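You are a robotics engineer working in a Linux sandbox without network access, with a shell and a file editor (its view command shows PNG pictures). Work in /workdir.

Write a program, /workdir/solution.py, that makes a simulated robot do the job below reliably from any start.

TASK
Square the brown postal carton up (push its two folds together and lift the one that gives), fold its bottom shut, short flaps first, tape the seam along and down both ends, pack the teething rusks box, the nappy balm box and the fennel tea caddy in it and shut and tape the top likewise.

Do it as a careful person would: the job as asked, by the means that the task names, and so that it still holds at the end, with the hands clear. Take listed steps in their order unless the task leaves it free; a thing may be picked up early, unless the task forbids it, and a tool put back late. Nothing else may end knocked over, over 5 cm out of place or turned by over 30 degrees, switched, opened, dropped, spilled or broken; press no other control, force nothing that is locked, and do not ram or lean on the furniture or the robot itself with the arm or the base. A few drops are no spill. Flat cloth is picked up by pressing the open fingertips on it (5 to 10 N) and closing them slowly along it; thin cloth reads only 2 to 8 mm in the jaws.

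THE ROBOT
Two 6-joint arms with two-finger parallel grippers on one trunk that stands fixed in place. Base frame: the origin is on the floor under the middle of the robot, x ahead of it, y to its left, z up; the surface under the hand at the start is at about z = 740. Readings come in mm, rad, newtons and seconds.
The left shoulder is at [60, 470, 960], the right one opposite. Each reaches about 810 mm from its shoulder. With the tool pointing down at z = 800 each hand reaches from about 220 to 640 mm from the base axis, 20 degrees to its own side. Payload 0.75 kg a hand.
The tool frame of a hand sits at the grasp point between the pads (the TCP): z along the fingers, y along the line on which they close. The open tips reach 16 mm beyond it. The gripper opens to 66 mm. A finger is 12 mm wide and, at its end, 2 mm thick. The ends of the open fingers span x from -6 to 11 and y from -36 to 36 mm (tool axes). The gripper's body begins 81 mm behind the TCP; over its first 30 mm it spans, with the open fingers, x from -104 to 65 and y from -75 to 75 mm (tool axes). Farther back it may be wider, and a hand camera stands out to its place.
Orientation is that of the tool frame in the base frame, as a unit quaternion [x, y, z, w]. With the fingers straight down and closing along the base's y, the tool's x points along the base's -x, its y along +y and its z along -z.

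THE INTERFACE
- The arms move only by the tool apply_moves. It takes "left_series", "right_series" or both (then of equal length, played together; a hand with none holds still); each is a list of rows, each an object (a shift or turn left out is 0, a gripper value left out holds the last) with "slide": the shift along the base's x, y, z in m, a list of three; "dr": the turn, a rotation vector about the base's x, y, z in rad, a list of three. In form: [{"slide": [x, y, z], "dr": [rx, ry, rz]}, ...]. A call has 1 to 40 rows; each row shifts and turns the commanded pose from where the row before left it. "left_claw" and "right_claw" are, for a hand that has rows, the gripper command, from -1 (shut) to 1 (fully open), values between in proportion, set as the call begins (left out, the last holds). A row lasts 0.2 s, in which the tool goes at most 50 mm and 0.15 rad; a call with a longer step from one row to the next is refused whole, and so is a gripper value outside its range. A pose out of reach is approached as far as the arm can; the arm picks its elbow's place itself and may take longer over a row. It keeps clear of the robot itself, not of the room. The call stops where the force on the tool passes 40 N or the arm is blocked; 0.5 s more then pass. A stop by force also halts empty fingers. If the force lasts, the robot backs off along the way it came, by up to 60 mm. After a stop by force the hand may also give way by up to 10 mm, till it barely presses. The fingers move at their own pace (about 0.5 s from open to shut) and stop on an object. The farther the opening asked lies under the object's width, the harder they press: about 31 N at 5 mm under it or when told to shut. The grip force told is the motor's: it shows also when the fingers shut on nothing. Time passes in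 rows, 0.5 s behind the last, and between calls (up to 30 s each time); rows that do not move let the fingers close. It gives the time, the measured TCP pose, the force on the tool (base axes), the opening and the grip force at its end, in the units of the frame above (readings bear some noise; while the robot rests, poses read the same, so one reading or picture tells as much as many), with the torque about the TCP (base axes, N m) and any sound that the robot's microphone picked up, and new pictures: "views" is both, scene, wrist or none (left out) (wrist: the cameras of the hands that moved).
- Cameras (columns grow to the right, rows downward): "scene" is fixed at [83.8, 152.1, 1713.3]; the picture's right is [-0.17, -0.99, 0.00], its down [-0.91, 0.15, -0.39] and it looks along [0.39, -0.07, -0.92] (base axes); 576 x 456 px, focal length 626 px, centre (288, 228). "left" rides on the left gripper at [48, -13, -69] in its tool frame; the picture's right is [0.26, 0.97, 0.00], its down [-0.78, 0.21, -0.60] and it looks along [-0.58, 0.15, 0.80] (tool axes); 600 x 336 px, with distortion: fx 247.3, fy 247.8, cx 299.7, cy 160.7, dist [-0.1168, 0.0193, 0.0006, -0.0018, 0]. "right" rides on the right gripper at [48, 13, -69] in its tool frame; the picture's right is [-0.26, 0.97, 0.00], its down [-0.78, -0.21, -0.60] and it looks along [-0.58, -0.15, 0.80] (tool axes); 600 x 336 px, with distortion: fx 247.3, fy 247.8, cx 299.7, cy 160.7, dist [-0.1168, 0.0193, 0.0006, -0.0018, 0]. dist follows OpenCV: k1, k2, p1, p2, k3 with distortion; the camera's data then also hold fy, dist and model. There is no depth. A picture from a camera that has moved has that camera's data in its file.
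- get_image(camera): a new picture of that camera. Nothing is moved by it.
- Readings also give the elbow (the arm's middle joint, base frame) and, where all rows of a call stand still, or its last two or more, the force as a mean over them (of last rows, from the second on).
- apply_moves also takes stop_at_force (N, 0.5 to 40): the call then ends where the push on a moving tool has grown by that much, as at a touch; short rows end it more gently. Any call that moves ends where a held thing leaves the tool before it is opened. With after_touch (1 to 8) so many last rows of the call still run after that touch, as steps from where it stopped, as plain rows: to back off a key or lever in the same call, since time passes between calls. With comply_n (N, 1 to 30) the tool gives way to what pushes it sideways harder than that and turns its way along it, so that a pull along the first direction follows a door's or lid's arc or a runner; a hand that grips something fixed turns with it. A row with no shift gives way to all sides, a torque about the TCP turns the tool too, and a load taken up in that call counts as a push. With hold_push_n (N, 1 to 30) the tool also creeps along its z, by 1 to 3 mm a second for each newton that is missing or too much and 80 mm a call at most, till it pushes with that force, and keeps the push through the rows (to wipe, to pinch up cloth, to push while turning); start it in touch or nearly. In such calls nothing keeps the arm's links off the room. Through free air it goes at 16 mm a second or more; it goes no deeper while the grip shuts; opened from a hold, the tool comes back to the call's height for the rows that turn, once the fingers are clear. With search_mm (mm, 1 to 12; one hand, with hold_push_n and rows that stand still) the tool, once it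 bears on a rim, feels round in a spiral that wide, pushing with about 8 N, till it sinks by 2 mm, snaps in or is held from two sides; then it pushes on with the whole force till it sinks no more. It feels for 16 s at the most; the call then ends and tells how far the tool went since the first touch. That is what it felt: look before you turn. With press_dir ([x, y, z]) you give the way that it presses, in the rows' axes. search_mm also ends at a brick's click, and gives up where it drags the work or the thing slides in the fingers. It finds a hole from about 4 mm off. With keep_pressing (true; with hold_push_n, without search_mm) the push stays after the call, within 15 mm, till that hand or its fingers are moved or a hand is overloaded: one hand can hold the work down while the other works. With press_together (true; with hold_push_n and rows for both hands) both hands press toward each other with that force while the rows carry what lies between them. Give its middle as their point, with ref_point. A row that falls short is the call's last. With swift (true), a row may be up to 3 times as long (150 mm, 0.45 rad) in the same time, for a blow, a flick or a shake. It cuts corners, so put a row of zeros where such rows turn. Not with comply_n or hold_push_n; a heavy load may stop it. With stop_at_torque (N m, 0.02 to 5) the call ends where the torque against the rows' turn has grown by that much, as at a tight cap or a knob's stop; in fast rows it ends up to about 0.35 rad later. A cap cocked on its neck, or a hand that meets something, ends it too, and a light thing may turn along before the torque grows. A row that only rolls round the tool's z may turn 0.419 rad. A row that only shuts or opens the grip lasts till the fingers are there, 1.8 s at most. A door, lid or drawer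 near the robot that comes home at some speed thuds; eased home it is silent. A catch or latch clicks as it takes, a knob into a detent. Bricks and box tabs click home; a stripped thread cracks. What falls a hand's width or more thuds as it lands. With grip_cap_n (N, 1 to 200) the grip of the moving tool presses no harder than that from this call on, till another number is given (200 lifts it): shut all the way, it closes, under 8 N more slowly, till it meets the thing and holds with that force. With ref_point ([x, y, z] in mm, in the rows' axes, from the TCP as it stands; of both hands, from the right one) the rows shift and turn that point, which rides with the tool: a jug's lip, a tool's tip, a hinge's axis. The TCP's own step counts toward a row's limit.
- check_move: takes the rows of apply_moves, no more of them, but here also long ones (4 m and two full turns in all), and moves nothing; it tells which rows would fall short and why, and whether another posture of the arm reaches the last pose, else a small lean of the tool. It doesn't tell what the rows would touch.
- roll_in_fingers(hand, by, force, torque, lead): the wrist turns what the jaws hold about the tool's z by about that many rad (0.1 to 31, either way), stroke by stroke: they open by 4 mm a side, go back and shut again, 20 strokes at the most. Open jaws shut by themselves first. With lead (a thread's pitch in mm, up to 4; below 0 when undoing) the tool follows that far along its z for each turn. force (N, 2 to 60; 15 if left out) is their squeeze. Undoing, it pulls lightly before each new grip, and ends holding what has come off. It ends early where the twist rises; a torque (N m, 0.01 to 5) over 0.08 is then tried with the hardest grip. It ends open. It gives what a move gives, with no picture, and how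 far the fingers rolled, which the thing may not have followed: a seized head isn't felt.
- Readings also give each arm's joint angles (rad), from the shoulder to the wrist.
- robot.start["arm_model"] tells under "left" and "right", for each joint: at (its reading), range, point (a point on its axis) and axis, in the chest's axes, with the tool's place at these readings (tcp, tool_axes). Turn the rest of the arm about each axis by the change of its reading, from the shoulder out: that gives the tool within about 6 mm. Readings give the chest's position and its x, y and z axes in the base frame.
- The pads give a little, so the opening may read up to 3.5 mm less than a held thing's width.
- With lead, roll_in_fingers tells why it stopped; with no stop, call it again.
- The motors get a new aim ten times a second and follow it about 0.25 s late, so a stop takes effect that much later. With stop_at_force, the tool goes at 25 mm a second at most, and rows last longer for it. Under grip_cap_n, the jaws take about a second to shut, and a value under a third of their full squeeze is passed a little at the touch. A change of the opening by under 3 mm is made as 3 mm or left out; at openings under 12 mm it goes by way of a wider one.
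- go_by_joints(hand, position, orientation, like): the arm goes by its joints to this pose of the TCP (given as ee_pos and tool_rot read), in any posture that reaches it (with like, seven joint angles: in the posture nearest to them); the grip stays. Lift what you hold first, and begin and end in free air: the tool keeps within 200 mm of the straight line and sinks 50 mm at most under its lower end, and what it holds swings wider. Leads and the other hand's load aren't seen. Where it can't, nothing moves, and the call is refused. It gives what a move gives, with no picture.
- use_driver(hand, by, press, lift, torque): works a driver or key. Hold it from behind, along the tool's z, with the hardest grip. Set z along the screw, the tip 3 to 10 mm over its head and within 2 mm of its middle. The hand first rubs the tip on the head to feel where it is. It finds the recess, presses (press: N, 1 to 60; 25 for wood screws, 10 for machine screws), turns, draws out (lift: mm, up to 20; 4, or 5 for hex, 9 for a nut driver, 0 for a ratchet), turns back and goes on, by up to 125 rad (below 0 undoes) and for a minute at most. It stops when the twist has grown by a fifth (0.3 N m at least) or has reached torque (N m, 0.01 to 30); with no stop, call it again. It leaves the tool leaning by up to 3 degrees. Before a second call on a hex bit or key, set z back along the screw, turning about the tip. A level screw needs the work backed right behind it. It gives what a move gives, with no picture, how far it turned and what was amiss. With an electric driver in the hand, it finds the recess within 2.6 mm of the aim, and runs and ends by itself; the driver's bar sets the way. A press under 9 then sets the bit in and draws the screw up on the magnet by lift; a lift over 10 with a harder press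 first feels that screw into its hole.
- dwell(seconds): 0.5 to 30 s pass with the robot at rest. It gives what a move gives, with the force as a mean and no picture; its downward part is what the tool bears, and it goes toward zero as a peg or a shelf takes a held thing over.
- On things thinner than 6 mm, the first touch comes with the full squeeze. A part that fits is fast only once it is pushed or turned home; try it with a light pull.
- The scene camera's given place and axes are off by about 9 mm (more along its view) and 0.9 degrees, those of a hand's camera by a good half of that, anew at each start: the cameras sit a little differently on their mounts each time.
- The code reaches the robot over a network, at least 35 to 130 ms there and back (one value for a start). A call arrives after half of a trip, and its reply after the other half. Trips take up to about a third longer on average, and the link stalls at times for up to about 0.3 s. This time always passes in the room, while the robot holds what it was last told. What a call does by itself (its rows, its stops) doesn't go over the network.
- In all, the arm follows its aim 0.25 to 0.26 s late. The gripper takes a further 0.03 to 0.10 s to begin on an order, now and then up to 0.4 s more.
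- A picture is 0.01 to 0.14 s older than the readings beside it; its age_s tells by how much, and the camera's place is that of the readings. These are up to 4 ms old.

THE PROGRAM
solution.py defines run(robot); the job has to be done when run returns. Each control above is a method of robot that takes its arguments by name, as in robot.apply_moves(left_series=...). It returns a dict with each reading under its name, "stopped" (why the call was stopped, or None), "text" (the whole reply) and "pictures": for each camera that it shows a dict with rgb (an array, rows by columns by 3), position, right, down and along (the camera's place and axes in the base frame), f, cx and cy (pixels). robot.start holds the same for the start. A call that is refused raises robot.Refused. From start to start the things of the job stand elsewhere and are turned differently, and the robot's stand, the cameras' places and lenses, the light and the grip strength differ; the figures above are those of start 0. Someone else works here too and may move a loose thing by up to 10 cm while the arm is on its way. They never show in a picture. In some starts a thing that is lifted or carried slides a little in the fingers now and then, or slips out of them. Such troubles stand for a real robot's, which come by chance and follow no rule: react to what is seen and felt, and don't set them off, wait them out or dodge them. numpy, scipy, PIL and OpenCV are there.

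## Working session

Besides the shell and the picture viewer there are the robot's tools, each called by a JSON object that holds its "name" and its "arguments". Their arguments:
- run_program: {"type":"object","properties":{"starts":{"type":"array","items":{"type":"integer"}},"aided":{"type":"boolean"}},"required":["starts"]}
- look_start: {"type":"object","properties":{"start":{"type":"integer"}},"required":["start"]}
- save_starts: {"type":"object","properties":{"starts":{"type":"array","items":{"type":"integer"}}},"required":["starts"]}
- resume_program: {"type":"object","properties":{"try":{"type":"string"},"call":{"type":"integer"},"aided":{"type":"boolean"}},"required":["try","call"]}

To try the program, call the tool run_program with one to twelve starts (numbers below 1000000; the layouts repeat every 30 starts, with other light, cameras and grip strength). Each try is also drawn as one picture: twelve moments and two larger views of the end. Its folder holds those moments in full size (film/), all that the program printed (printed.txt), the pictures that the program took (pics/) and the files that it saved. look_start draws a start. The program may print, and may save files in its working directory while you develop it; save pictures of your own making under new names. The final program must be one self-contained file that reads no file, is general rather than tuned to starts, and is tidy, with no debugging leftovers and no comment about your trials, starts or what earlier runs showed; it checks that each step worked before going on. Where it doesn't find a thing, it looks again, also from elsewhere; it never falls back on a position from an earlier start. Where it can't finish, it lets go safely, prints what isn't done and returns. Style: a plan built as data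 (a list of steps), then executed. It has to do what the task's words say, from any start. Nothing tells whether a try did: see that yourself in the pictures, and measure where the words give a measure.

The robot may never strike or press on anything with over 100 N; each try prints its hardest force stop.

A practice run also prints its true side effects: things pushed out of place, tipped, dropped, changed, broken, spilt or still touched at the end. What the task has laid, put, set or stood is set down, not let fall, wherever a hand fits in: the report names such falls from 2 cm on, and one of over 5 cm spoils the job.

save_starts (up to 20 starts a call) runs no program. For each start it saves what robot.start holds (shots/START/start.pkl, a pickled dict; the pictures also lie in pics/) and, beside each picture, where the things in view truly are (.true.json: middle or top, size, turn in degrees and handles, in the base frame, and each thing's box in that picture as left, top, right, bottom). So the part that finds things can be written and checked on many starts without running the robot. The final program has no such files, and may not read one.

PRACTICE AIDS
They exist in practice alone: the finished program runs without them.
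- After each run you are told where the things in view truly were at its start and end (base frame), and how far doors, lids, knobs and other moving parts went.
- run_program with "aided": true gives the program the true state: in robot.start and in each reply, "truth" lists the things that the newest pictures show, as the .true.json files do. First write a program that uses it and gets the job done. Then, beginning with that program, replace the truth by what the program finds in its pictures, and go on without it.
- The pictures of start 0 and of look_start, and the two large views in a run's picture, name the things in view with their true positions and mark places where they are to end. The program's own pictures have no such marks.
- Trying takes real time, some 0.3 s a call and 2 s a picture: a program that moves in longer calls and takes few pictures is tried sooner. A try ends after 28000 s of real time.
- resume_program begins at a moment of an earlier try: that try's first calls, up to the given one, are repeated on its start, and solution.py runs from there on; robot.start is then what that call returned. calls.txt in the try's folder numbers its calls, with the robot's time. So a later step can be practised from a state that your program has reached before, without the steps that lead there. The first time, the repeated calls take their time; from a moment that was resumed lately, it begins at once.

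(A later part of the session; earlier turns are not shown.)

```bash
cd /workdir; cat dev/f/c_see.py dev/f/d_models.py
```

```text
# ---------------------------------------------------------------- fitting models to pictures

# Log colour ratios (red to green, green to blue) against the table's, and how far off that hue a pixel may be.
TINTS = {
    "kraft": ((0.17, 0.245), 0.35),
    "red": ((0.75, 0.06), 0.25),
    "orange": ((0.32, 0.47), 0.25),
    "yellow": ((0.14, 0.72), 0.2),
    "green": ((-0.21, 0.33), 0.35),
    "blue": ((-0.25, -0.27), 0.35),
}


class Solid:
    """A convex body from a polygon at height z0 up to a like one at z1. Its colour is a name or "" for any."""

    def __init__(self, polygon, z0, z1, colour, top=None):
        count = len(polygon)
        low = np.c_[polygon, np.full(count, z0)]
        high = np.c_[polygon if top is None else top, np.full(count, z1)]
        self.colour = colour
        self.corners = np.r_[low, high].astype(float)
        self.middle = self.corners.mean(0)
        sides = np.cross(np.roll(low, -1, 0) - low, high - low)
        sides = sides / np.linalg.norm(sides, axis=1)[:, None] * np.sign(((low - self.middle) * sides).sum(1))[:, None]
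        self.normals = np.r_[sides, [-Z, Z]]
        self.offsets = np.r_[(low * sides).sum(1), -z0, z1]
        i = np.arange(count)
        j = (i + 1) % count
        # An edge is given by its two corners and its two faces.
        self.edges = np.r_[np.c_[i, j, i, 0 * i + count], np.c_[i + count, j + count, i, 0 * i + count + 1],
                           np.c_[j, j + count, i, j]]
        bent = (self.normals[self.edges[:, 2]] * self.normals[self.edges[:, 3]]).sum(1) < 0.5
        self.creased = bent & (np.ptp(self.corners, axis=0).min() > 8) & (colour != "dark")


Part = namedtuple("Part", "origin axes solid")


def rectangle(x, y):
    return [(x[0], y[0]), (x[1], y[0]), (x[1], y[1]), (x[0], y[1])]


def block(x, y, z, colour=""):
    return Solid(rectangle(x, y), *z, colour)


def drum(x, y, radius, z, colour=""):
    return Solid([(x + radius * cosd(a), y + radius * sind(a)) for a in range(0, 360, 12)], *z, colour)


def bar(x, y, z, radius, colour=""):
    """A block whose edges along x are rounded."""
    solid = Solid([(np.clip(999 * cosd(a), y[0] + radius, y[1] - radius) + radius * cosd(a),
                    np.clip(999 * sind(a), z[0] + radius, z[1] - radius) + radius * sind(a))
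                   for a in range(15, 360, 30)], *x, colour)
    solid.corners, solid.normals, solid.middle = (np.roll(v, 1, -1) for v in (solid.corners, solid.normals, solid.middle))
    return solid


def place(solids, origin, axes):
    return [Part(origin, axes, solid) for solid in solids]


def cast(parts, eye, rays):
    """For each ray from the eye: the distance to the first part, that part's index (-1: none) and its normal there."""
    reach = np.full(len(rays), np.inf)
    which = np.full(len(rays), -1)
    normal = np.zeros((len(rays), 3))
    for k, (origin, axes, solid) in enumerate(parts):
        normals = solid.normals @ axes.T
        slope = rays @ normals.T
        t = (solid.offsets - normals @ (eye - origin)) / np.where(np.abs(slope) < 1e-9, 1e-9, slope)
        enter = np.where(slope < 0, t, -np.inf)
        first = enter.max(1)
        hit = (first < np.where(slope >= 0, t, np.inf).min(1)) & (first > 0) & (first < reach)
        reach[hit], which[hit], normal[hit] = first[hit], k, normals[enter.argmax(1)[hit]]
    return reach, which, normal


class View:
    """An undistorted picture with its camera. A camera's error is six numbers: a turn about `pivot` and a shift.
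    `blind` lists the parts that hide something."""

    def __init__(self, picture, white=None):
        self.K = vec([picture["f"], 0, picture["cx"]], [0, picture.get("fy", picture["f"]), picture["cy"]], [0, 0, 1])
        self.rgb = np.ascontiguousarray(picture["rgb"])
        if picture.get("dist") is not None:
            self.rgb = cv2.undistort(self.rgb, self.K, vec(*picture["dist"]))
        self.size = vec(*self.rgb.shape[1::-1])
        self.eye = self.pivot = vec(*picture["position"])
        self.axes = Rotation.from_matrix(np.c_[picture["right"], picture["down"], picture["along"]]).as_matrix()
        self.blind = []
        self.maps = {}
        logs = np.log(cv2.GaussianBlur(self.rgb.astype(np.float32), (0, 0), 0.7) + 6)
        self.light, self.warm, self.sunny = logs.mean(2), logs[..., 0] - logs[..., 1], logs[..., 1] - logs[..., 2]
        self.white = self.table_tint() if white is None else white
        self.warm -= self.white[0]
        self.sunny -= self.white[1]

    def table_tint(self):
        """The commonest tint among the brighter parts of the table top."""
        pixels = self.project(vec(*[(x, y, TABLE) for x in range(220, 640, 8) for y in range(-560, 500, 8)]))
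        pixels = pixels[self.inside(pixels)]
        light = self.read(self.light, pixels)
        tints = np.c_[self.read(self.warm, pixels), self.read(self.sunny, pixels)][light >= np.median(light)]
        seed = tints[np.argsort(tints.sum(1))[len(tints) // 5]]
        for _ in range(4):
            seed = np.median(tints[np.linalg.norm(tints - seed, axis=1) < 0.08], axis=0)
        return seed

    def camera(self, error=None):
        if error is None:
            return self.eye, self.axes
        turn = from_rotvec(np.radians(error[:3]))
        return self.pivot + turn @ (self.eye - self.pivot) + error[3:], turn @ self.axes

    def correct(self, error):
        self.eye, self.axes = self.camera(error)

    def into(self, frame, pivot):
        self.eye, self.axes, _ = within(frame, Pose(self.eye, self.axes))
        self.pivot = pivot

    def project(self, points, error=None):
        eye, axes = self.camera(error)
        seen = (points - eye) @ axes @ self.K.T
        return seen[..., :2] / np.maximum(seen[..., 2:], 1e-3)

    def rays(self, pixels, error=None):
        rays = np.c_[pixels, np.ones(len(pixels))] @ np.linalg.inv(self.K).T @ self.camera(error)[1].T
        return rays / np.linalg.norm(rays, axis=1)[:, None]

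    def inside(self, pixels):
        return ((pixels > 3) & (pixels < self.size - 4)).all(-1)

    @staticmethod
    def read(image, pixels):
        grid = pixels.astype(np.float32).reshape(-1, pixels.shape[-2], 2)
        values = cv2.remap(image, grid[..., 0], grid[..., 1], cv2.INTER_LINEAR, borderMode=cv2.BORDER_REPLICATE)
        return values.reshape(pixels.shape[:-1])

    def likeness(self, colour):
        """How much each pixel looks like that colour, from 0 to 1."""
        if colour == "dark":
            return -1.5 * self.light
        if colour not in self.maps:
            (a, b), wide = TINTS[colour]
            along = (self.warm * a + self.sunny * b) / (a * a + b * b)
            aside = np.abs(self.warm * b - self.sunny * a) / (a * a + b * b)
            like = ramp(along, 0, 1) * ramp(aside, 2 * wide, wide) * (ramp(along, 2.8, 2) if colour == "kraft" else 1)
            self.maps[colour] = like.astype(np.float32)
        return self.maps[colour]


def corners_of(parts):
    return np.concatenate([origin + solid.corners @ axes.T for origin, axes, solid in parts])


Outline = namedtuple("Outline", "ends share normal colour")


def points_on(parts, ends, share):
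    corners = corners_of(parts)
    return corners[ends[:, 0]] + (corners[ends[:, 1]] - corners[ends[:, 0]]) * share[:, None]


def outline(view, parts, error, spacing):
    """Points on the visible edges: the edge's corners, how far along it, the outward normal in the picture, and the
    colour that ends there ("" where only the shading changes)."""
    eye = view.camera(error)[0]
    edges, first = [], 0
    for k, (origin, axes, solid) in enumerate(parts):
        facing = solid.normals @ (axes.T @ (eye - origin)) > solid.offsets
        one, other = facing[solid.edges[:, 2]], facing[solid.edges[:, 3]]
        rows = np.c_[solid.edges[:, :2] + first, np.full(len(one), k), one != other]
        edges.append(rows[(one != other) | (one & other & solid.creased)])
        first += len(solid.corners)
    edges = np.concatenate(edges)
    a, b = corners_of(parts)[edges[:, :2].T]
    sight = eye - (a + b) / 2
    length = np.linalg.norm(np.cross(b - a, sight), axis=1) / (sight ** 2).sum(1) * view.K[0, 0]
    counts = np.minimum(60, length / spacing + 0.6).astype(int)
    share = np.concatenate([(np.arange(count) + 0.5) / max(count, 1) for count in counts])
    edges = np.repeat(edges, counts, axis=0)
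    ends, index, rim = edges[:, :2], edges[:, 2], edges[:, 3] > 0

    points = points_on(parts, ends, share)
    pixels = view.project(points, error)
    along = view.project(points_on(parts, ends, share + 0.01), error) - pixels
    normal = np.c_[along[:, 1], -along[:, 0]] / (np.linalg.norm(along, axis=1)[:, None] + 1e-9)
    middles = np.array([origin + axes @ solid.middle for origin, axes, solid in parts])
    inward = view.project(points + 0.02 * (middles[index] - points), error) - pixels
    normal *= np.where((inward * normal).sum(1) > 0, -1, 1)[:, None]

    everything = parts + view.blind
    depth = np.linalg.norm(points - eye, axis=1)
    visible = view.inside(pixels) & (cast(everything, eye, (points - eye) / depth[:, None])[0] > depth - 1)
    beside = np.clip(5 * view.K[0, 0] / depth, 2, 5)[:, None] * normal
    behind, which, far_normal = cast(everything, eye, view.rays(pixels + beside, error))
    near_normal = cast(parts, eye, view.rays(pixels - beside, error))[2]
    colours = np.array([part.solid.colour for part in everything] + ["none"])
    differs = colours[which] != colours[index]
    shaded = (np.abs(behind - depth) > 25) | ((far_normal * near_normal).sum(1) < 0.8)
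    keep = visible & (which < len(parts)) & (differs | shaded)
    return Outline(ends[keep], share[keep], normal[keep], np.where(rim & differs, colours[index], "")[keep])


def steps_near(view, pixels, normal, colours, reach):
    """The four clearest steps in the picture along each normal: how many pixels away, and how clear (0 to 1)."""
    offsets = np.arange(-reach - 2, reach + 2.1, 0.5)
    tangent = np.c_[-normal[:, 1], normal[:, 0]]

    def fall(image, k):
        line = pixels[k, None] + offsets[:, None] * normal[k, None]
        profile = sum(view.read(image, line + aside * tangent[k, None]) for aside in (-2, 0, 2)) / 3
        return profile[:, :-4] - profile[:, 4:]

    steep = np.zeros((len(pixels), len(offsets) - 4))
    for colour in set(colours):
        k = colours == colour
        if colour:
            steep[k] = fall(view.likeness(colour), k) / 0.25
        else:
            steep[k] = np.sqrt(sum(fall(image, k) ** 2 for image in (view.light, view.warm, view.sunny))) / 0.09
    before, here, after = steep[:, :-2], steep[:, 1:-1], steep[:, 2:]
    peaks = np.where((here > before) & (here >= after) & (here > 0.2), here, 0)
    best = np.argsort(-peaks, 1)[:, :4]
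    before, here, after, peaks = (np.take_along_axis(v, best, 1) for v in (before, here, after, peaks))
    between = 0.25 * np.clip((before - after) / np.minimum(before - 2 * here + after, -1e-6), -1, 1)
    return offsets[3:-3][best] + between, peaks ** 2 / (1 + peaks ** 2)


Fit = namedtuple("Fit", "x cov found score")


def fit(views, model, guess, cov, start=None):
    """Moves a model's parameters, known with this covariance, until its edges lie on those in the pictures.

    model(x) gives the parts, and `views` maps the place in x of each camera's error to its view. The result has the
    parameters, their covariance, the share of the outline that was found in each view, and a score to compare by."""
    variances, directions = np.linalg.eigh(cov)
    root = (directions * np.sqrt(np.abs(variances)))[:, variances > 1e-8]
    strayed = np.linalg.pinv(root) @ ((guess if start is None else start) - guess)
    random, count = np.random.default_rng(0), len(strayed)
    for farthest, tries, spacing in ((45, 120, 8), (10, 10, 5), (4, 1, 5))[0 if start is None else 1:]:
        x = guess + root @ strayed
        parts, nudged = model(x), [(near, model(near)) for near in x + 0.05 * root.T]
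        rows = []
        for k, view in views.items():
            ends, share, normal, colours = outline(view, parts, x[k:k + 6], spacing)
            if len(ends):
                pixels = view.project(points_on(parts, ends, share), x[k:k + 6])
                shifted = vec(*[view.project(points_on(other, ends, share), near[k:k + 6]) for near, other in nudged])
                slopes = ((shifted - pixels) * normal).sum(2).T / 0.05
                reach = np.clip(2.5 * np.sqrt((slopes ** 2).sum(1).mean()), 4, farthest)
                rows.append((slopes, *steps_near(view, pixels, normal, colours, reach), np.full(len(ends), reach),
                             (colours != "") | (colours == "").all(), np.full(len(ends), k)))
        if not rows:
            return Fit(guess, cov, np.zeros(len(views)), 0.0)
        slopes, steps, clear, reach, rim, source = map(np.concatenate, zip(*rows))
        weight = np.where(rim, 1, 0.5) / 6
        products = (slopes[:, :, None] * slopes[:, None]).reshape(len(slopes), -1)
        moves = random.normal(size=(tries, count))
        moves *= np.minimum(1, 0.6 * reach.max() / np.sqrt(((moves @ slopes.T) ** 2).mean(1) + 1e-9))[:, None]
        moves[0] = 0
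        for width in np.geomspace(max(1.5, reach.max() / 4), 1.2, 12):
            miss = steps - (moves @ slopes.T)[..., None]
            pull = clear * np.exp(-0.5 * (miss / width) ** 2)
            support = pull.sum(2)
            pull *= (weight / (support + 0.2) / width ** 2)[..., None]
            curvature = (pull.sum(2) @ products).reshape(tries, count, -1) + np.eye(count)
            moves += np.linalg.solve(curvature, ((pull * miss).sum(2) @ slopes - strayed - moves)[..., None])[..., 0]
        scores = np.log1p(support / 0.2) @ weight - 0.5 * ((strayed + moves) ** 2).sum(1)
        best = np.argmax(scores)
        strayed = strayed + moves[best]
    found = vec(*[((support[best] > 0.15) & rim)[source == k].sum() / max(1, rim[source == k].sum()) for k in views])
    return Fit(guess + root @ strayed, root @ np.linalg.inv(curvature[best]) @ root.T, found, scores[best])


def search(view, thing, colour, reach, turns):
    """The thing, shifted by up to `reach` and turned by one of `turns` to where its colour fits the picture best."""
    corners = corners_of([part for part in thing.parts() if part.solid.colour == colour])
    middle = vec(thing.x, thing.y, corners[:, 2].mean())
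    radius = 1.3 * np.linalg.norm(corners - middle, axis=1).max()
    step = radius / 24
    offsets = step * np.arange(-24 - int(reach / step), 25 + int(reach / step))
    plane = middle + np.stack(np.meshgrid(offsets, offsets, [0], indexing="ij"), -1).reshape(-1, 3)
    rays = (plane - view.eye) / np.linalg.norm(plane - view.eye, axis=1)[:, None]
    pixels, shape = view.project(plane), (len(offsets), -1)
    seen = (view.inside(pixels) & (cast(view.blind, view.eye, rays)[1] < 0)).reshape(shape).astype(np.float32)
    like = seen * view.read(view.likeness(colour), pixels.reshape(*shape, 2))
    central = rays[np.abs(plane - middle).max(1) < 24.5 * step]

    def mean(mask):
        total, count = (cv2.matchTemplate(image, mask, cv2.TM_CCORR) for image in (like, seen))
        return total / (count + 0.15 * mask.sum() + 1e-6)

    finds = []
    for turn in turns:
        turned = thing._replace(yaw=thing.yaw + turn)
        parts = turned.parts()
        coloured = vec(*[part.solid.colour == colour for part in parts], False)
        mask = coloured[cast(parts, view.eye, central)[1]].reshape(49, 49).astype(np.float32)
        score = mean(mask) - mean(cv2.dilate(mask, np.ones((7, 7))) - mask)
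        shift = offsets[24 + np.array(np.unravel_index(score.argmax(), score.shape))]
        finds.append((score.max(), turned._replace(x=thing.x + shift[0], y=thing.y + shift[1])))
    return max(finds, key=lambda find: find[0])[1]


# ---------------------------------------------------------------- what the things look like

def fingers(opening, first, last, margin=0.0, colour="dark"):
    """Both fingers in the tool's axes, from `first` to `last` mm behind their tips."""
    def section(side, back):
        inner, outer = opening / 2 - 0.15 + 0.06 * back, opening / 2 + 1.25 + 0.4 * back
        return rectangle((-1.4 - 0.28 * back - margin, 8.5 + 0.217 * back + margin),
                         (side * (inner - margin), side * (outer + margin)))
    return [Solid(section(side, last), 16 - last, 16 - first, colour, section(side, first)) for side in (1, -1)]


# Half the carton's length and width between the middles of its walls, half its walls' heights, and its flaps' length.
LONG, WIDE, LONG_WALL, SHORT_WALL, FLAP = 121.75, 86.75, 50.5, 47.0, 86.0
LONG_PANELS = (block((-120, 120), (-LONG_WALL, LONG_WALL), (0, 3.5), "kraft"),
               block((-119, 119), (0, FLAP), (-1.75, 1.75), "kraft"), LONG_WALL)
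SHORT_PANELS = (block((-85, 85), (-SHORT_WALL, SHORT_WALL), (0, 3.5), "kraft"),
                block((-82, 82), (0, FLAP), (-1.75, 1.75), "kraft"), SHORT_WALL)


# For each way that the carton rests: the height of its middle (lying: of its lower wall), its axes, and the angles of
# the flaps at the end that isn't being worked on.
STANCES = {
    "lying": (3.8, np.eye(3), (0, 0, 0, 0)),
    "inverted": (136.5, rot(X, 90), (0, 0, 0, 0)),
    "on end": (123.5, rot(Y, -90) @ rot(X, 90), (90, 90, 92, 92)),
    "upright": (52.25, rot(X, 90), (90, 90, 92, 92)),
}


class Carton(namedtuple("Carton", "stance x y yaw opening left right near far", defaults=[89, 0, 0, 0, 0])):
    """`opening` is the angle between the walls (2 flat, 90 square). The last four are the angles by which the long
    (left, right) and the short (near, far) flaps of the end that is being worked on are folded in."""

    def frame(self):
        """At the middle: x along a long wall, y along the folds, z across."""
        height, tilt, _ = STANCES[self.stance]
        axes = rot(Z, self.yaw) @ tilt
        rise = 85 * axes @ vec(cosd(self.opening), 0, sind(self.opening)) if self.stance == "lying" else 0
        return Pose(vec(self.x, self.y, TABLE + height) + rise, axes)

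    def site(self):
        """The frame to work in. Lying: on the table under the lower wall. Standing: x along the seam, y to its left,
        z up from the hinges of the upper short flaps."""
        if self.stance == "lying":
            return Pose(vec(self.x, self.y, TABLE), rot(Z, self.yaw))
        return within(self.frame(), Pose(SHORT_WALL * Y, rot(X, -90)))

    def is_near(self, x, y, yaw, distance, angle):
        return np.hypot(self.x - x, self.y - y) < distance and abs(wrap(self.yaw - yaw)) < angle

    def parts(self):
        middle, axes, _ = self.frame()
        slant = vec(cosd(self.opening), 0, sind(self.opening))
        across = np.cross(Y, slant)
        walls = ((LONG_PANELS, -85 * slant, -Z), (LONG_PANELS, 85 * slant, Z),
                 (SHORT_PANELS, -120 * X, -across), (SHORT_PANELS, 120 * X, across))
        parts = []
        for ((wall, flap, height), centre, out), *angles in zip(walls, STANCES[self.stance][2], self[-4:]):
            parts.append(Part(middle + axes @ centre, axes @ axes_zy(out, Y), wall))
            for end, angle in zip((-Y, Y), angles):
                turned = axes_zy(out * cosd(angle) + end * sind(angle), end * cosd(angle) - out * sind(angle))
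                parts.append(Part(middle + axes @ (centre + 1.75 * out + height * end), axes @ turned, flap))
        return parts


class Thing(namedtuple("Thing", "name solids colour level period x y yaw", defaults=[0, 0, 0])):
    """Something to pick up. It is found by `colour`, has its origin at the height `level`, and looks the same
    again after a turn by `period` (0: by any angle)."""

    def site(self):
        return Pose(vec(self.x, self.y, self.level), rot(Z, self.yaw))

    def parts(self):
        return place(self.solids, *self.site()[:2])


RUSKS = Thing("teething rusks box", [block((-52.5, 52.5), (-23, 23), (0, 69.5)),
                                     block((-52.5, 52.5), (-23, 23), (69.5, 70), "yellow")], "yellow", 744, 180)
BALM = Thing("nappy balm box", [block((-55, 55), (-20, 20), (0, 32), "blue"),
                                block((-55, 55), (-20, 20), (32, 34))], "blue", 744, 180)
CADDY = Thing("fennel tea caddy", [drum(0, 0, 26.5, (0, 66), "green"), drum(0, 0, 26.5, (66, 72))], "green", 744, 0)

# The tape gun's axes: x from the handle to the nose, y from the roller's side to the roll's, z along the roll.
GUN = Thing("tape gun", [bar((-153.5, -24.3), (-28.2, -7.6), (-16.5, 16.5), 5, "red"),
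                         drum(34, 9.4, 53, (-23.9, 24.3), "orange"), drum(34, 9.4, 36.5, (-24.2, 24.6), "red"),
                         drum(141.5, -51, 11.8, (-25, 23.2), "dark"),
                         Solid([(-32, -31), (65, -39), (70, 25), (-32, 25)], -28.5, -26, ""),
                         Solid([(65, -39), (146, -56), (151, -42), (70, 25)], -28.5, -26, "")], "red", 769, 360)
GUN_GRIP = Pose(vec(-44, -17.5, 2), rot(Y, -12) @ DOWN)

HAND_BODY = [block((-38, 26), (-80, 80), (-112, -76), "robot"), block((-40, 32), (-42, 42), (-235, -105), "robot"),
             block((20, 74), (-30, 30), (-104, -66), "robot"), block((-110, -35), (-28, 28), (-165, -82), "robot")]
ARM_LINK = block((-45, 45), (-45, 45), (-40, 340), "robot")


def arm_parts(hand):
    """Rough, generous shapes of an arm: what lies behind them can't be seen."""
    arm = forward(hand.name, hand.joints)
    parts = place(HAND_BODY + fingers(hand.opening, -2, 92, 4, "robot"), arm.position, arm.axes)
    for first, last in ((shoulder(hand.name), arm.elbow), (arm.elbow, arm.wrist)):
        parts.append(Part(first, axes_zy(last - first, np.cross(Z, last - first)), ARM_LINK))
    return parts
```

```bash
cd /workdir; cat dev/f/e_eyes.py; sed -n 1,270p dev/f/g_carton.py
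```

```text
# ---------------------------------------------------------------- looking

# What the robot learns about itself from its pictures, with how far each number may be off at first: the scene
# camera's error, and for each hand its joints' offsets and its camera's error in the tool's axes.
SCENE = slice(0, 6)
JOINTS = {"left": slice(6, 12), "right": slice(18, 24)}
MOUNT = {"left": slice(12, 18), "right": slice(24, 30)}
FIRST_DOUBT = np.r_[0.8, 0.8, 0.8, 9, 9, 15, [0.6, 0.5, 0.5, 1.5, 1.5, 1.5, 0.4, 0.4, 0.4, 1, 1, 1] * 2]
# How far a camera may be off beyond that in any one picture.
SCENE_DOUBT, HAND_DOUBT = np.repeat([0.03, 0.4], 3), np.repeat([0.25, 0.8], 3)

Model = namedtuple("Model", "parts guess sigma handicap", defaults=[0])


class Eyes:
    """The three cameras, and what is known of how they and the arms truly sit."""

    def __init__(self, robot, arms):
        self.robot, self.arms = robot, arms
        self.whites = {}
        self.errors, self.cov = np.zeros(30), np.diag(FIRST_DOUBT ** 2)

    def picture(self, camera):
        return self.robot.get_image(camera=camera)["pictures"][camera]

    def calibrate(self):
        """From over the table: each hand camera's mount by its open fingers, and each camera's tint by the table."""
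        self.whites["scene"] = View(self.picture("scene")).white
        for name, hand in self.arms.hands.items():
            view = View(self.picture(name))
            self.whites[name] = view.white
            view.into(inverted(hand.reading), ZERO)
            view.blind = place(fingers(hand.opening, 31, 60, 2, "robot"), *BASE[:2])
            tips = place(fingers(hand.opening, 0, 35), *BASE[:2])
            self.errors[MOUNT[name]] = fit({0: view}, lambda x: tips, np.zeros(6), np.diag([0.1] * 3 + [36] * 3)).x

    def view(self, camera):
        """A new picture. Its `links` tell how its camera's error hangs on the robot's errors."""
        view = View(self.picture(camera), self.whites[camera])
        view.blind = [part for name, hand in self.arms.hands.items() if name != camera for part in arm_parts(hand)]
        view.links = np.zeros((6, 30))
        if camera in HANDS:
            hand = self.arms.hands[camera]
            view.into(inverted(hand.reading), ZERO)
            view.correct(self.errors[MOUNT[camera]])
            view.into(hand.pose, hand.pose.position)
            view.blind += place(fingers(hand.opening, -1, 80, 1.5, "robot"), *hand.pose[:2])
            jacobian = forward(camera, hand.joints).jacobian
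            view.links[:, JOINTS[camera]] = np.r_[jacobian[3:], np.radians(1000 * jacobian[:3])]
            view.links[:, MOUNT[camera]] = np.kron(np.eye(2), hand.pose.axes)
            view.doubt = HAND_DOUBT
        else:
            view.correct(self.errors[SCENE])
            view.links[:, SCENE] = np.eye(6)
            view.doubt = SCENE_DOUBT
        return view

    def locate(self, views, models):
        """Picks the model that suits the first view best, fits it to all views, and learns from where the cameras
        turn out to be. Gives the model's index and parameters, which the cameras' errors follow, or None."""
        count = len(models[0].guess)
        places = {count + 6 * k: view for k, view in enumerate(views)}
        links = np.vstack([np.zeros((count, 30))] + [view.links for view in views])
        tried = []
        for model in models:
            guess = np.r_[model.guess, np.zeros(6 * len(views))]
            cov = links @ self.cov @ links.T + np.diag(np.hstack([model.sigma] + [view.doubt for view in views]) ** 2)
            tried.append((fit({count: views[0]}, model.parts, guess, cov), guess, cov))
        index = np.argmax([found.score - model.handicap for model, (found, _, _) in zip(models, tried)])
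        found, guess, cov = tried[index]
        if found.found[0] < 0.5:
            return None
        for k in list(places)[1:]:
            found = fit({k: places[k]}, models[index].parts, found.x, found.cov)
        if views[1:]:
            found = fit(places, models[index].parts, guess, cov, found.x)
        gain = self.cov @ links.T @ np.linalg.pinv(cov)
        self.errors = self.errors + gain @ (found.x - guess)
        self.cov = mix(self.cov - gain @ (cov - found.cov) @ gain.T, np.diag(FIRST_DOUBT ** 2), 0.004)
        for name, hand in self.arms.hands.items():
            hand.correct(np.radians(self.errors[JOINTS[name]]))
        return index, found.x

    def carton(self, expected, cameras):
        """The carton, taken to be about as in one of the expected states, or shifted from there."""
        def model(carton):
            flat, lying = carton.opening < 6, carton.stance == "lying"
            return Model(lambda x: Carton(carton.stance, *x[:8]).parts(), carton[1:],
                         [15, 15, 4, 0.5 if flat else 6 if lying else 2] + [0 if lying else 8] * 4,
                         0 if carton in expected else 5)

        views = [self.view(camera) for camera in ("scene", *cameras)]
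        guesses = [*expected, *(search(views[0], carton, "kraft", 160, range(-35, 36, 7)) for carton in expected)]
        found = self.locate(views, [model(carton) for carton in guesses])
        check(found, "the carton isn't to be seen as expected")
        return Carton(guesses[found[0]].stance, *found[1][:8])

    def thing(self, camera, thing, reach):
        """A thing that is about where it is given, or up to `reach` from there; None if it isn't seen."""
        view = self.view(camera)
        rough = search(view, thing, thing.colour, reach, range(0, thing.period, 10) if thing.period else [0])
        found = self.locate([view], [Model(lambda x: Thing(*thing[:-3], *x[:3]).parts(), guess[-3:],
                                           [8, 8, 6 if thing.period else 0]) for guess in (thing, rough)])
        if found:
            x, y, yaw = found[1][:3]
            return thing._replace(x=x, y=y, yaw=thing.yaw + wrap(yaw - thing.yaw, thing.period or 360))

    def held_gun(self, carton, slip):
        """The gun in the right hand, the carton under it, and the gun's `slip`: its turn and shift in the fingers."""
        hand = self.arms.right.pose

        def gun(x):
            axes = from_rotvec(np.radians(x[9:12])) @ hand.axes @ GUN_GRIP.axes.T @ from_rotvec(np.radians(x[3:6]))
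            return Pose(hand.position + x[12:15] + axes @ (x[6:9] - GUN_GRIP.position), axes)

        def shut(x):
            return Carton(carton.stance, *x[:3], carton.opening, 89.5, 89.5, 92, 92)

        models = [Model(lambda x: place(GUN.solids, *gun(x)[:2]) + shut(x).parts(), np.r_[carton[1:4], slip[:2], turn, slip[3:]],
                        [3, 3, 1, 1, 1, 4, 3, 0.7, 2]) for turn in slip[2] + vec(-18, -12, -6, 0, 6, 12, 18)]
        found = self.locate([self.view(camera) for camera in ("right", "scene", "left")], models)
        check(found, "the tape gun isn't to be seen in the hand")
        return gun(found[1]), shut(found[1]), found[1][3:9]

    def colour_at(self, camera, colour, *groups):
        """For each group of points: how like the colour the picture is at those that it shows."""
        view, likes = self.view(camera), []
        for points in groups:
            depth = np.linalg.norm(points - view.eye, axis=1)
            pixels = view.project(points)
            seen = view.inside(pixels) & (cast(view.blind, view.eye, (points - view.eye) / depth[:, None])[0] > depth)
            likes.append(np.where(seen, view.read(view.likeness(colour), pixels), np.nan))
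        return likes
# ---------------------------------------------------------------- the job's state

CLEAR = {"left": Pose(vec(280, 300, 1000), DOWN), "right": Pose(vec(300, -380, 1000), DOWN)}


class Job:
    def __init__(self, robot):
        self.arms = Arms(robot)
        self.eyes = Eyes(robot, self.arms)
        self.carton = Carton("lying", 400, 30, -90, 2)
        self.attempt, self.might_be = 0, []
        self.put_back = self.gun_place = None

    def look(self, *expected, cameras=()):
        self.carton = self.eyes.carton(expected or [self.carton], cameras)
        return self.carton

    def approach(self, move, site=Carton.site, **paths):
        """Brings the hands up to the carton and looks from there, anew if it is no longer where it was."""
        for _ in range(3):
            before = self.carton
            move(site(before), **paths)
            if self.look(cameras=HANDS).is_near(*before[1:4], 15, 6):
                return site(self.carton)
        raise Trouble("the carton doesn't stay put")

    def stand_clear(self):
        self.arms.swing(**CLEAR)

    def take_stock(self):
        """After a mishap the carton may rest another way, and its walls and flaps may stand at any angle."""
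        carton = self.look(self.carton, *self.might_be)
        if carton.stance == "lying":
            self.look(*[carton._replace(opening=angle) for angle in (2, 15, 30, 50, 70, 88)])
        else:
            carton = self.look(carton, *[carton._replace(left=angle, right=angle) for angle in (-20, 15, 45, 88)])
            for flap in Carton._fields[-4:]:
                carton = self.look(carton, *[carton._replace(**{flap: angle}) for angle in (-15, 20, 55, 90)])

    def let_go(self):
        """Sets down what is carried, eases off, draws the fingers back and takes the hands away."""
        put_back, self.put_back = self.put_back, None
        if put_back:
            put_back()
        hands = self.arms.hands
        self.arms.go(speed=4, **{name: hand.goal._replace(force=ZERO) for name, hand in hands.items()})
        self.arms.grip(**{name: max(hand.opening, 20) for name, hand in hands.items()})
        backed = {name: moved(hand.goal, 10 * Z - 40 * hand.goal.axes[:, 2]) for name, hand in hands.items()}
        self.arms.fly(speed=12, **{name: [pose, moved(pose, max(0, 1060 - pose.position[2]) * Z)]
                                   for name, pose in backed.items()})
        self.stand_clear()


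def survey(job):
    """Finds the flat carton. The hands' cameras then view it two ways, which shows how cameras and joints sit."""
    job.stand_clear()
    job.eyes.calibrate()
    job.look()
    job.approach(job.arms.fly, **both(lambda side: Pose(vec(85 - 225 * side, -10, 270), axes_zx(-Z, -side * X))))
    job.approach(job.arms.fly, **both(lambda side: Pose(vec(85 - 155 * side, -130, 240), rot(Z, 90) @ DOWN)))


# ---------------------------------------------------------------- squaring up

FLAT_PLACE, SQUARING_PLACE = (315, 20, -90), (410, -60, -90)


def drag_into_reach(job):
    """Draws the flat carton clear of the other things, with the fingertips pressed on it."""
    arms, depth = job.arms, dict.fromkeys(HANDS, 0)

    def press(side, above=0, force=0):
        height = (9.7 + depth["left"] if side > 0 else 13.7 + depth["right"]) + above
        return tip_at(vec(85 - 135 * side, -28, height), axes_zx(-Z, -Y), -force * Z)

    if job.carton.opening > 12 or job.carton.is_near(*FLAT_PLACE, 20, 6):
        return
    arms.grip(left=0, right=0)
    site = job.approach(arms.fly, **both(press, [70]))
    arms.fly(site, **both(press, [20]))
    depth = arms.touch(site, **both(press))
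    goal = Carton("lying", *FLAT_PLACE, 2)
    frames = [between(site, goal.site(), t) for t in np.linspace(0, 1, 6)]
    arms.go(speed=10, rest=2, **carried(both(press, [0, 8]), frames))
    arms.go(goal.site(), 4, **both(press, [0], [15]))
    arms.fly(goal.site(), **both(press, [90]))
    check(job.look(goal).is_near(*FLAT_PLACE, 35, 10), "the flat carton didn't come along")


def carried(grips, frames):
    return {name: [within(frame, grip[-1]) for frame in frames] for name, grip in grips.items()}


def slanted(side, tilt):
    """Fingers that point down and toward the lying carton's middle, and close along its length."""
    return axes_zx(side * sind(tilt) * X - cosd(tilt) * Z, -Y)


class Squaring:
    """The left fingers stand on the table as a stop for the one fold; the right ones push the other fold toward it
    and lift it along its arc."""

    def __init__(self, job):
        self.job, self.arms = job, job.arms
        self.stop, self.fold = vec(-135, -15, 1.9), vec(292, -15, 0.75)
        self.site, self.opening = job.carton.site(), 2

    def tip(self, hand):
        return self.site.axes.T @ (hand.tip - self.site.position)

    def arc(self, opening):
        return self.fold + 170 * vec(cosd(opening) - 1, 0, sind(opening) - sind(2))

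    def backstop(self, force=0, tilt=22, above=0):
        push = max(force / 2, force - 6) * X - min(force, 13) * (above == 0) * Z
        return tip_at(self.stop + above * Z, slanted(1, tilt), push)

    def push(self, opening, force, tilt, below=0):
        toward_stop = -unit(vec(240 + 170 * cosd(opening), 0, 170 * sind(opening)))
        return tip_at(self.arc(opening) - below * Z, slanted(-1, tilt), force * toward_stop)

    def astride(self, opening, above=0, down=0):
        """Open fingers on both sides of the lifted fold; pushing it down drives it on along its arc."""
        axes = slanted(-1, 90 - opening / 2)
        point = self.arc(opening) + (1.5 + above) * Z + axes[:, 2] * (14 * cosd(opening / 2) - 3.5) / sind(opening / 2)
        return tip_at(point, axes, -(2.2 + down * cosd(opening)) / sind(opening) * (down > 0) * X - down * Z)

    def span(self):
        return np.linalg.norm(self.arms.left.tip - self.arms.right.tip)

    def take_hold(self, lift):
        """Feels for the table, then pushes the right fold, just above its crease, until the left one meets the stop."""
        arms, right = self.arms, self.arms.right

        def beside(side, above):
            return tip_at((self.stop if side > 0 else self.fold + 12 * X) + above * Z, slanted(side, 22))

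        def poke(along, force=0):
            return tip_at(self.arc(self.opening) + along * X - (self.opening > 6) * 6 * Z, slanted(-1, 22), -force * X)

        def miss():
            return self.site.axes.T @ (right.pose.position - right.goal.position)

        arms.grip(left=6, right=0)
        site = self.site = self.job.approach(arms.fly, **both(beside, [90 + 100 * sind(self.job.carton.opening)]))
        self.opening = self.job.carton.opening if self.job.carton.opening > 6 else 2
        arms.fly(site, 15, **both(beside, [20]))
        arms.touch(site, **both(beside, [0]))
        self.stop, self.fold = self.tip(arms.left), at_height(self.fold, self.tip(right)[2] + lift)
        arms.go(site, 6, left=self.backstop()._replace(force=-8 * Z), right=poke(14))
        for _ in range(4):
            arms.go(site, 2, right=[poke(12), poke(6)])
            right.trim(1, Z)
            if abs(miss()[2]) < 0.8:
                break
        for along in range(-2, -50, -4):
            arms.go(site, 2, right=poke(along))
            if miss()[0] > 3.5:
                break
            right.trim(0.6, Z)
        check(miss()[0] > 3.5, "the fingers missed the fold")
        self.fold[0] += along + miss()[0]
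        arms.go(site, 2, left=self.backstop(9), right=poke(0, 6))

    def prise_open(self):
        """Lifts the fold a little and pushes ever harder until the walls part, which brings the folds closer."""
        arms, span = self.arms, self.span()

        def lift(opening, force):
            return self.push(self.opening + opening, 0, 28)._replace(force=-force * X)

        arms.go(self.site, 5, left=[self.backstop(10), self.backstop(12)], right=[lift(8, 7), lift(8, 13)])
        for force in (12, 16, 20, 24):
            arms.go(self.site, 5, rest=2, left=self.backstop(force), right=lift(18, force))
            if self.span() < span - 3:
                break
        stages = ((24, 6), (35, 4))
        arms.go(self.site, 6, left=[self.backstop(force) for _, force in stages],
                right=[self.push(max(opening, self.opening + 18), force, 28) for opening, force in stages])
        check(self.span() < span - 9, "the fold didn't give")

    def seen_at(self, opening):
        return Carton("lying", *within(self.site, Pose(at_height(self.fold - 290 * X, 0) + 15 * Y, DOWN)).position[:2],
                      heading(self.site.axes[:, 0]), opening)

    def push_square(self):
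        """Carries the half-open carton to where there is room, and bends it well past square, as it springs back."""
        arms, site, least = self.arms, self.site, min(self.opening + 18, 80)

        def push(opening, *how):
            return self.push(max(opening, least), *how)

        arms.go(site, 6, left=self.backstop(3), right=[push(48, 3, 30, 1), push(60, 3, 30, 2)])
        arms.go(site, 2, left=self.backstop(2, above=5))
        site = self.site = Carton("lying", *SQUARING_PLACE).site()
        arms.go(site, 6, left=[self.backstop(4, 22, 7), self.backstop(3, 30, 7), self.backstop(3, 40, 7)],
                right=[push(60, 4, 30, 2), push(72, 3, 38, 3), push(80, 3, 45, 3)])
        arms.go(site, right=self.push(80, 0, 45, 3)._replace(force=-2 * X))
        arms.grip(right=28)
        above = arms.touch(site, right=self.astride(80)._replace(force=-2 * X))["right"]
        arms.go(site, 3, right=[self.astride(80, above, 10), self.astride(84, above, 11)])
        arms.go(site, 5, rest=0, left=[moved(self.backstop(0, 40, 12), -15 * X), moved(self.backstop(0, 42, 40), -35 * X)],
                right=[self.astride(88, above, 11), self.astride(94, above, 10)])
        arms.fly(site, 25, left=moved(self.backstop(0, 45, 200), -160 * X))
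        over = ((100, 9), (107, 8), (114, 7), (120, 6), (126, 5), (132, 5))
        arms.go(site, 6, rest=2, right=[self.astride(opening, above, down) for opening, down in over])
        arms.wait(30)
        arms.wait(30)
        back = ((125, 3), (115, 3), (105, 3), (97, 3), (90, 2), (80, 0))
        arms.go(site, 6, right=[self.astride(opening, above, down) for opening, down in back])
        arms.fly(site, 8, right=moved(self.astride(80, above), 25 * X + 40 * Z))


def square_up(job):
    if job.carton.opening > 76:
        return
    squaring = Squaring(job)
    squaring.take_hold((9, 8, 10)[job.attempt % 3])
    squaring.prise_open()
    squaring.push_square()
    check(job.look(squaring.seen_at(86), squaring.seen_at(50)).opening > 76, "the carton sprang back")


# ---------------------------------------------------------------- moving the squared carton

def tumble(job, grips, start, end, axis, heights):
    """Lifts the carton, rolls it by a quarter about an axis of the frame it is held by, and lowers it. `heights` are
    that frame's before and after, and `end` gives its place and axes but for the roll."""
    frames = []
    for t in np.linspace(0, 1, 11):
        position, axes, _ = between(start, end, t)
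        height = TABLE + heights[0] * cosd(90 * t) + heights[1] * sind(90 * t) + 18
        frames.append(Pose(at_height(position, height), axes @ rot(axis, 90 * t)))
    job.arms.go(speed=11, turn=0.06, **carried(grips, frames))
    down = Pose(at_height(end.position, TABLE + heights[1] + end.position[2]), frames[-1].axes)
    job.arms.go(down, 4, **grips)
    return down


def check_pinch(job):
    check(all(0.3 < hand.opening < 6 for hand in job.arms.hands.values()), "a hand missed its flap")


def stand_up(job):
    """Takes the lying carton by its short bottom flaps and stands it on its top flaps."""
    arms = job.arms

    def site(carton):
        return moved(carton.frame(), 58 * cosd(carton.opening) * carton.frame().axes[:, 0])

    def pinch(side, back=0, above=0):
        axes = rot(X, -10) @ axes_zy(Y, -X)
        return Pose(vec(-122 * side, -119, 58 + above) - back * axes[:, 2], axes)

    if job.carton.stance == "inverted":
        return
    job.might_be = [Carton("inverted", 345, -18, 90)]
    arms.grip(left=43, right=43)
    arms.fly(site(job.carton), **both(pinch, [60, 120]))
    frame = job.approach(arms.fly, site, **both(pinch, [60, 10]))
    arms.fly(frame, 10, **both(pinch, [45]))
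    arms.go(frame, 8, **both(pinch))
    arms.grip(left=0, right=0)
    check_pinch(job)
    frame = tumble(job, both(pinch), frame, Pose(vec(345, -20, 3), rot(Z, -90)), -X, (88.5, 136.5))
    arms.grip(left=40, right=40)
    arms.go(frame, 15, **both(pinch, [28]))
    arms.swing(left=Pose(vec(300, 300, 1060), DOWN), right=Pose(vec(300, -330, 1060), DOWN))
    job.look(*job.might_be)
```

```bash
cd /workdir; sed -n 271,540p dev/f/g_carton.py
```

```text
# Where along the seam each hand pinches its long flap, and how it is held, so that both wrists stay within range.
ACROSS = {1: (0, rot(Y, 15) @ axes_zx(-Z, X)), -1: (-30, rot(Y, -52) @ axes_zx(-Z, -X))}
TURNING = {1: (0, rot(Y, 3) @ DOWN), -1: (-25, rot(Y, -45) @ DOWN)}
ALONG = {1: (0, DOWN), -1: (0, DOWN)}
BY_THE_ENDS = {1: (45, DOWN), -1: (45, DOWN)}


def long_pinch(holds, reach=66):
    def pinch(side, angle, back=0, force=0):
        along, axes = holds[side]
        flap = rot(X, side * (angle[side] if isinstance(angle, dict) else angle))
        point = vec(along, side * WIDE, LONG_WALL - SHORT_WALL) + flap @ (reach * Z - back * axes[:, 2])
        return tip_at(point, flap @ axes, -force * Z)
    return pinch


def bend_out(job, site, pinch, angle, force):
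    """Bends both pinched long flaps outward by this angle, eases them back to where they will rest, and lets go."""
    arms, rest = job.arms, -0.57 * (angle - 10)
    arms.go(site, 10, 0.06, 3, **both(pinch, *[(a, 0, force) for a in np.linspace(0, -angle, 6)]))
    arms.go(site, 10, 0.06, **both(pinch, *[[a] for a in np.linspace(-angle, rest, 4)]))
    arms.grip(left=40, right=40)
    arms.fly(site, 20, **both(pinch, (rest, 60)))
    return rest


def spread_long_flaps(job):
    """Makes room for the hands between the long flaps."""
    arms, pinch = job.arms, long_pinch(ACROSS)
    arms.grip(left=40, right=40)
    arms.fly(job.carton.site(), **both(pinch, (0, 110)))
    site = job.approach(arms.fly, **both(pinch, (0, 55)))
    arms.fly(site, 10, **both(pinch, [0]))
    arms.grip(left=0, right=0)
    check_pinch(job)
    rest = bend_out(job, site, pinch, 34, 4)
    arms.fly(site, 20, **both(pinch, (0, 120)))
    carton = job.look(job.carton._replace(left=rest, right=rest))
    check(max(carton.left, carton.right) < -4, "the long flaps didn't stay spread")


def slide(job, x, y, yaw, holds=ALONG):
    """Slides the standing carton to this place by its long flaps, and again if it ends up too far off."""
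    arms, pinch = job.arms, long_pinch(holds)
    for _ in range(3):
        angles = {1: np.clip(job.carton.left, -30, 0), -1: np.clip(job.carton.right, -30, 0)}
        arms.grip(left=40, right=40)
        arms.swing(job.carton.site(), **both(pinch, (angles, 90 if holds is ALONG else 62)))
        site = job.approach(arms.fly, **both(pinch, (angles, 55)))
        arms.fly(site, 10, **both(pinch, [angles]))
        arms.grip(left=0, right=0)
        check_pinch(job)
        goal = job.carton._replace(x=x, y=y, yaw=yaw)
        frames = [between(site, goal.site(), t) for t in np.linspace(0, 1, 10)]
        arms.go(speed=11, turn=0.08, rest=2, **carried(both(pinch, [angles]), frames))
        job.carton = goal
        arms.grip(left=40, right=40)
        arms.fly(goal.site(), 20, **both(pinch, (angles, 70 if holds is ALONG else 50)))
        if job.look().is_near(x, y, yaw, 9, 4):
            return
        pinch, holds = long_pinch(ALONG), ALONG
    raise Trouble("the carton didn't slide into place")


def tip_over(job):
    """Clamps the inverted carton between the hands and rolls it onto its far end."""
    arms = job.arms

    def site(carton):
        return within(carton.site(), Pose(vec(-25, 0, -SHORT_WALL), np.eye(3)))

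    def clamp(side, half, force=0, above=0, tilt=0):
        return tip_at(vec(0, side * half, above), rot(X, side * (tilt - 90)) @ axes_zx(-Z, side * Y), -side * force * Y)

    if job.carton.stance == "on end":
        return
    job.might_be = [Carton("on end", 412, -20, 0)]
    arms.swing(site(job.carton), **both(clamp, (170, 0, 170, 40)))
    arms.grip(left=63, right=63)
    frame = job.approach(arms.fly, site, **both(clamp, (150, 0, 100, 30)))
    arms.fly(frame, **both(clamp, (115, 0, 20, 15), [105]))
    arms.go(frame, 4, **both(clamp, [88.5], (88.5, 10)))
    frame = tumble(job, both(clamp, (88.5, 10)), frame, Pose(vec(410, -20, -3), np.eye(3)), Y, (136.5, 148.5))
    arms.go(moved(frame, 3 * Z), 4, **both(clamp, [88.5], [110]))
    arms.fly(moved(frame, 63 * Z), **both(clamp, [140]))
    job.look(*job.might_be)


def set_upright(job):
    """Takes the carton by its long top flaps, sets it on its bottom and spreads those flaps."""
    arms, pinch = job.arms, long_pinch(BY_THE_ENDS, 60)

    def site(carton):
        return moved(carton.site(), -SHORT_WALL * carton.site().axes[:, 2])

    def hold(side, back=0, above=0, out=0):
        return moved(pinch(side, 0, back), vec(above, side * out, SHORT_WALL))

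    if job.carton.stance == "upright":
        return
    job.might_be = [Carton("upright", 378, 45, 0)]
    arms.swing(**both(lambda side: Pose(vec(300, 260 * side - 20, 1000), rot(Y, -45) @ DOWN)))
    arms.grip(left=43, right=43)
    arms.fly(site(job.carton), **both(hold, (70, 30, 60)))
    frame = job.approach(arms.fly, site, **both(hold, (60, 10)))
    arms.fly(frame, 10, **both(hold, [45]))
    arms.go(frame, 8, **both(hold))
    arms.grip(left=0, right=0)
    check_pinch(job)
    frame = tumble(job, both(hold), frame, Pose(vec(372, 45, -5), rot(Y, -90)), Y, (123.5, 52.25))
    frame = moved(frame, SHORT_WALL * Z)
    rest = bend_out(job, frame, pinch, 52, 0)
    arms.fly(frame, 20, **both(lambda side: moved(pinch(side, rest, 110), 40 * side * Y)))
    job.look(job.might_be[0]._replace(left=rest, right=rest))


# ---------------------------------------------------------------- folding the flaps

def on_flap(outward, hinge, radius, angle, axes, off, force):
    """Fingertips `off` the outer face of a flap that is folded in by this angle, `radius` from its hinge."""
    normal = outward * cosd(angle) + Z * sind(angle)
    return tip_at(hinge + radius * (Z * cosd(angle) - outward * sind(angle)) + off * normal, axes, -force * normal)


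def on_short_flap(end, angle, off, force, tilt, roll=0):
    axes = rot(X, roll) @ rot(Y, end * tilt) @ axes_zx(-Z, -end * X)
    off += 2 + 6 * abs(cosd(angle + tilt))
    return on_flap(end * X, end * LONG * X, np.interp(angle, [90, 150], [66, 60]), angle, axes, off, force)


def on_long_flap(side, angle, off=0, force=0):
    tilt = np.interp(angle, [-25, 40, 90], [58, 42, 35])
    axes = rot(X, -side * tilt) @ axes_zx(-Z, -side * Y)
    off += 2 + 6 * abs(cosd(angle + tilt))
    return on_flap(side * Y, vec(20, side * WIDE, 3.5), np.interp(angle, [40, 90], [68, 56]), angle, axes, off, force)


def beside(side, along=20, out=170, above=130):
    return tip_at(vec(along, side * out, above), rot(X, -side * 40) @ axes_zx(-Z, -side * Y))


def short_fold(*angles):
    return [(angle, 0, min(angle / 25, 4)) for angle in angles]


OVERBEND, EASE_BACK = short_fold(105, 120, 130, 140, 155), [[angle] for angle in (140, 125, 110, 95, 80)]


def fold_bottom_short_flaps(job):
    """Bends both short flaps far into the empty carton, so that they spring back no farther than level."""
    arms = job.arms

    def push(side, angle, off=0, force=0):
        return on_short_flap(side, angle, off, force, np.interp(angle, [0, 70, 100, 150], [40, 30, 22, 0]))

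    def above(side):
        return tip_at(vec(150 * side, 0, 150), rot(Y, 30 * side) @ axes_zx(-Z, -side * X))

    arms.fly(job.carton.site(), **both(lambda side: tip_at(vec(190 * side, 0, 190), rot(Y, 20 * side) @ axes_zx(-Z, Y))))
    arms.grip(left=59, right=59)
    site = job.approach(arms.fly, **both(above))
    arms.fly(site, 15, **both(push, (0, 30), (0, 12)))
    arms.go(site, 6, **both(push, *short_fold(0, 15, 30, 45, 60, 75, 90), *OVERBEND))
    arms.wait(15)
    arms.go(site, 8, **both(push, *EASE_BACK))
    arms.fly(site, **both(above))
    carton = job.look(job.carton._replace(near=100, far=100), cameras=HANDS)
    check(min(carton.near, carton.far) > 84, "the short flaps sprang back")


def fold_top_short_flaps(job):
    """Bends the far flap well in, over the empty half, and the near one, over the goods, until it is level."""
    arms = job.arms

    def push(side, angle, off=0, force=0):
        if side > 0:
            return on_short_flap(-1, angle, off, force, np.interp(angle, [0, 70, 100], [40, 30, 25]))
        tilt = np.interp(angle, [0, 70, 100, 150], [25, 15, 10, -5])
        return on_short_flap(1, angle, off, force, tilt, np.interp(angle, [0, 30, 60], [30, 15, 0]))

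    def above(side, angle, off, height):
        pose = push(side, angle, off)
        return tip_at(at_height(pose.position + TO_TIP * pose.axes[:, 2], height), pose.axes)

    arms.grip(left=50, right=50)
    site = job.approach(arms.swing, **both(above, (0, 30, 140)))
    arms.fly(site, 15, **both(push, (0, 30), (0, 12)))
    arms.go(site, 6, **both(push, *short_fold(0, 15, 30, 45, 60, 75, 92)))
    arms.go(site, 6, right=both(push, *OVERBEND)["right"])
    arms.wait(15)
    arms.go(site, 8, left=[push(1, angle) for angle in (85, 75, 65, 55, 45)], right=both(push, *EASE_BACK)["right"])
    arms.fly(site, left=above(1, 30, 0, 130), right=above(-1, 50, 0, 130))
    check(job.look(job.carton._replace(near=55, far=98), cameras=HANDS).far > 84, "the far flap sprang back")


def long_fold(first):
    angles = (first, 0, 15, 30, 45, 60, 75, 90)
    return [(angle, 0, np.interp(angle, [first, 30, 90], [0, 3, 8.5])) for angle in angles]


def check_pressed(job, *hands):
    for hand in hands:
        check(hand.tip[2] < job.carton.site().position[2] + 18, f"the {hand.name} long flap doesn't go down")


def fold_bottom_long_flaps(job):
    arms = job.arms
    arms.grip(left=59, right=59)
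    site = job.approach(arms.swing if job.attempt else arms.fly, **both(beside))
    arms.fly(site, 15, **both(on_long_flap, (-15, 35), (-15, 12)))
    arms.go(site, 6, **both(on_long_flap, *long_fold(-15)))
    check_pressed(job, arms.left, arms.right)


def fold_top_long_flaps(job):
    """The left hand keeps the near flap level until the right long flap lies on it."""
    arms = job.arms

    def on_near_flap(angle, off=0, force=0):
        axes = rot(Y, -np.interp(angle, [0, 60, 90], [30, 20, 10])) @ rot(Z, -15) @ axes_zx(-Z, -Y)
        return on_flap(-X, vec(-LONG, 35, 0), np.interp(angle, [0, 90], [66, 55]), angle, axes, off + 4, force)

    def fold(name):
        arms.fly(site, 15, **{name: both(on_long_flap, (-23, 35), (-23, 12))[name]})
        arms.go(site, 6, **{name: both(on_long_flap, *long_fold(-23))[name]})
        check_pressed(job, arms.hands[name])

    if job.carton.near > 80:
        return fold_bottom_long_flaps(job)
    arms.grip(left=0, right=59)
    site = job.approach(arms.swing, left=on_near_flap(50, 75), right=beside(-1, out=180))
    arms.go(site, 8, rest=2, left=[on_near_flap(*stage) for stage in ((50, 15), (60, 0, 2), (75, 0, 3), (92, 0, 4))])
    fold("right")
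    arms.fly(site, 15, left=[on_near_flap(90, 10), on_near_flap(90, 115)._replace(axes=on_near_flap(40).axes)])
    arms.fly(site, left=beside(1, out=180))
    arms.grip(left=59)
    fold("left")


HOLDING = rot(Z, -25) @ rot(Y, -38) @ DOWN


def hold_shut(job):
    """The left hand takes over both long flaps, one finger on each, near the seam's near end."""
    arms, site = job.arms, job.carton.site()

    def across_seam(angle, off=0, force=0):
        return moved(on_flap(Y, vec(-70, WIDE - 30, 7.2), 57, angle, HOLDING, 1.75, force), off * Z)

    arms.wait(5)
    arms.go(site, 8, rest=0, left=[on_long_flap(1, angle) for angle in (80, 65, 50, 35)])
    arms.fly(site, left=[beside(1, 0, 120, 120), tip_at(vec(-70, 90, 120), rot(Z, -25) @ rot(Y, -20) @ DOWN),
                         across_seam(45, 45)])
    arms.grip(left=OPEN)
    arms.fly(site, 10, left=across_seam(45, 12))
    stages = ((50, 1), (60, 3), (75, 6), (90, 10), (90, 14))
    arms.go(site, 5, rest=2, left=[across_seam(angle, 0, force) for angle, force in stages])
    arms.go(site, 5, rest=0, right=on_long_flap(-1, 90))
    arms.fly(site, 20, right=[on_long_flap(-1, 90, 25), beside(-1, above=120)])
    arms.swing(right=CLEAR["right"])
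    carton = job.look(job.carton._replace(left=90, right=90, near=92, far=92))
    check(min(carton.left, carton.right) > 78, "a long flap got away")
```

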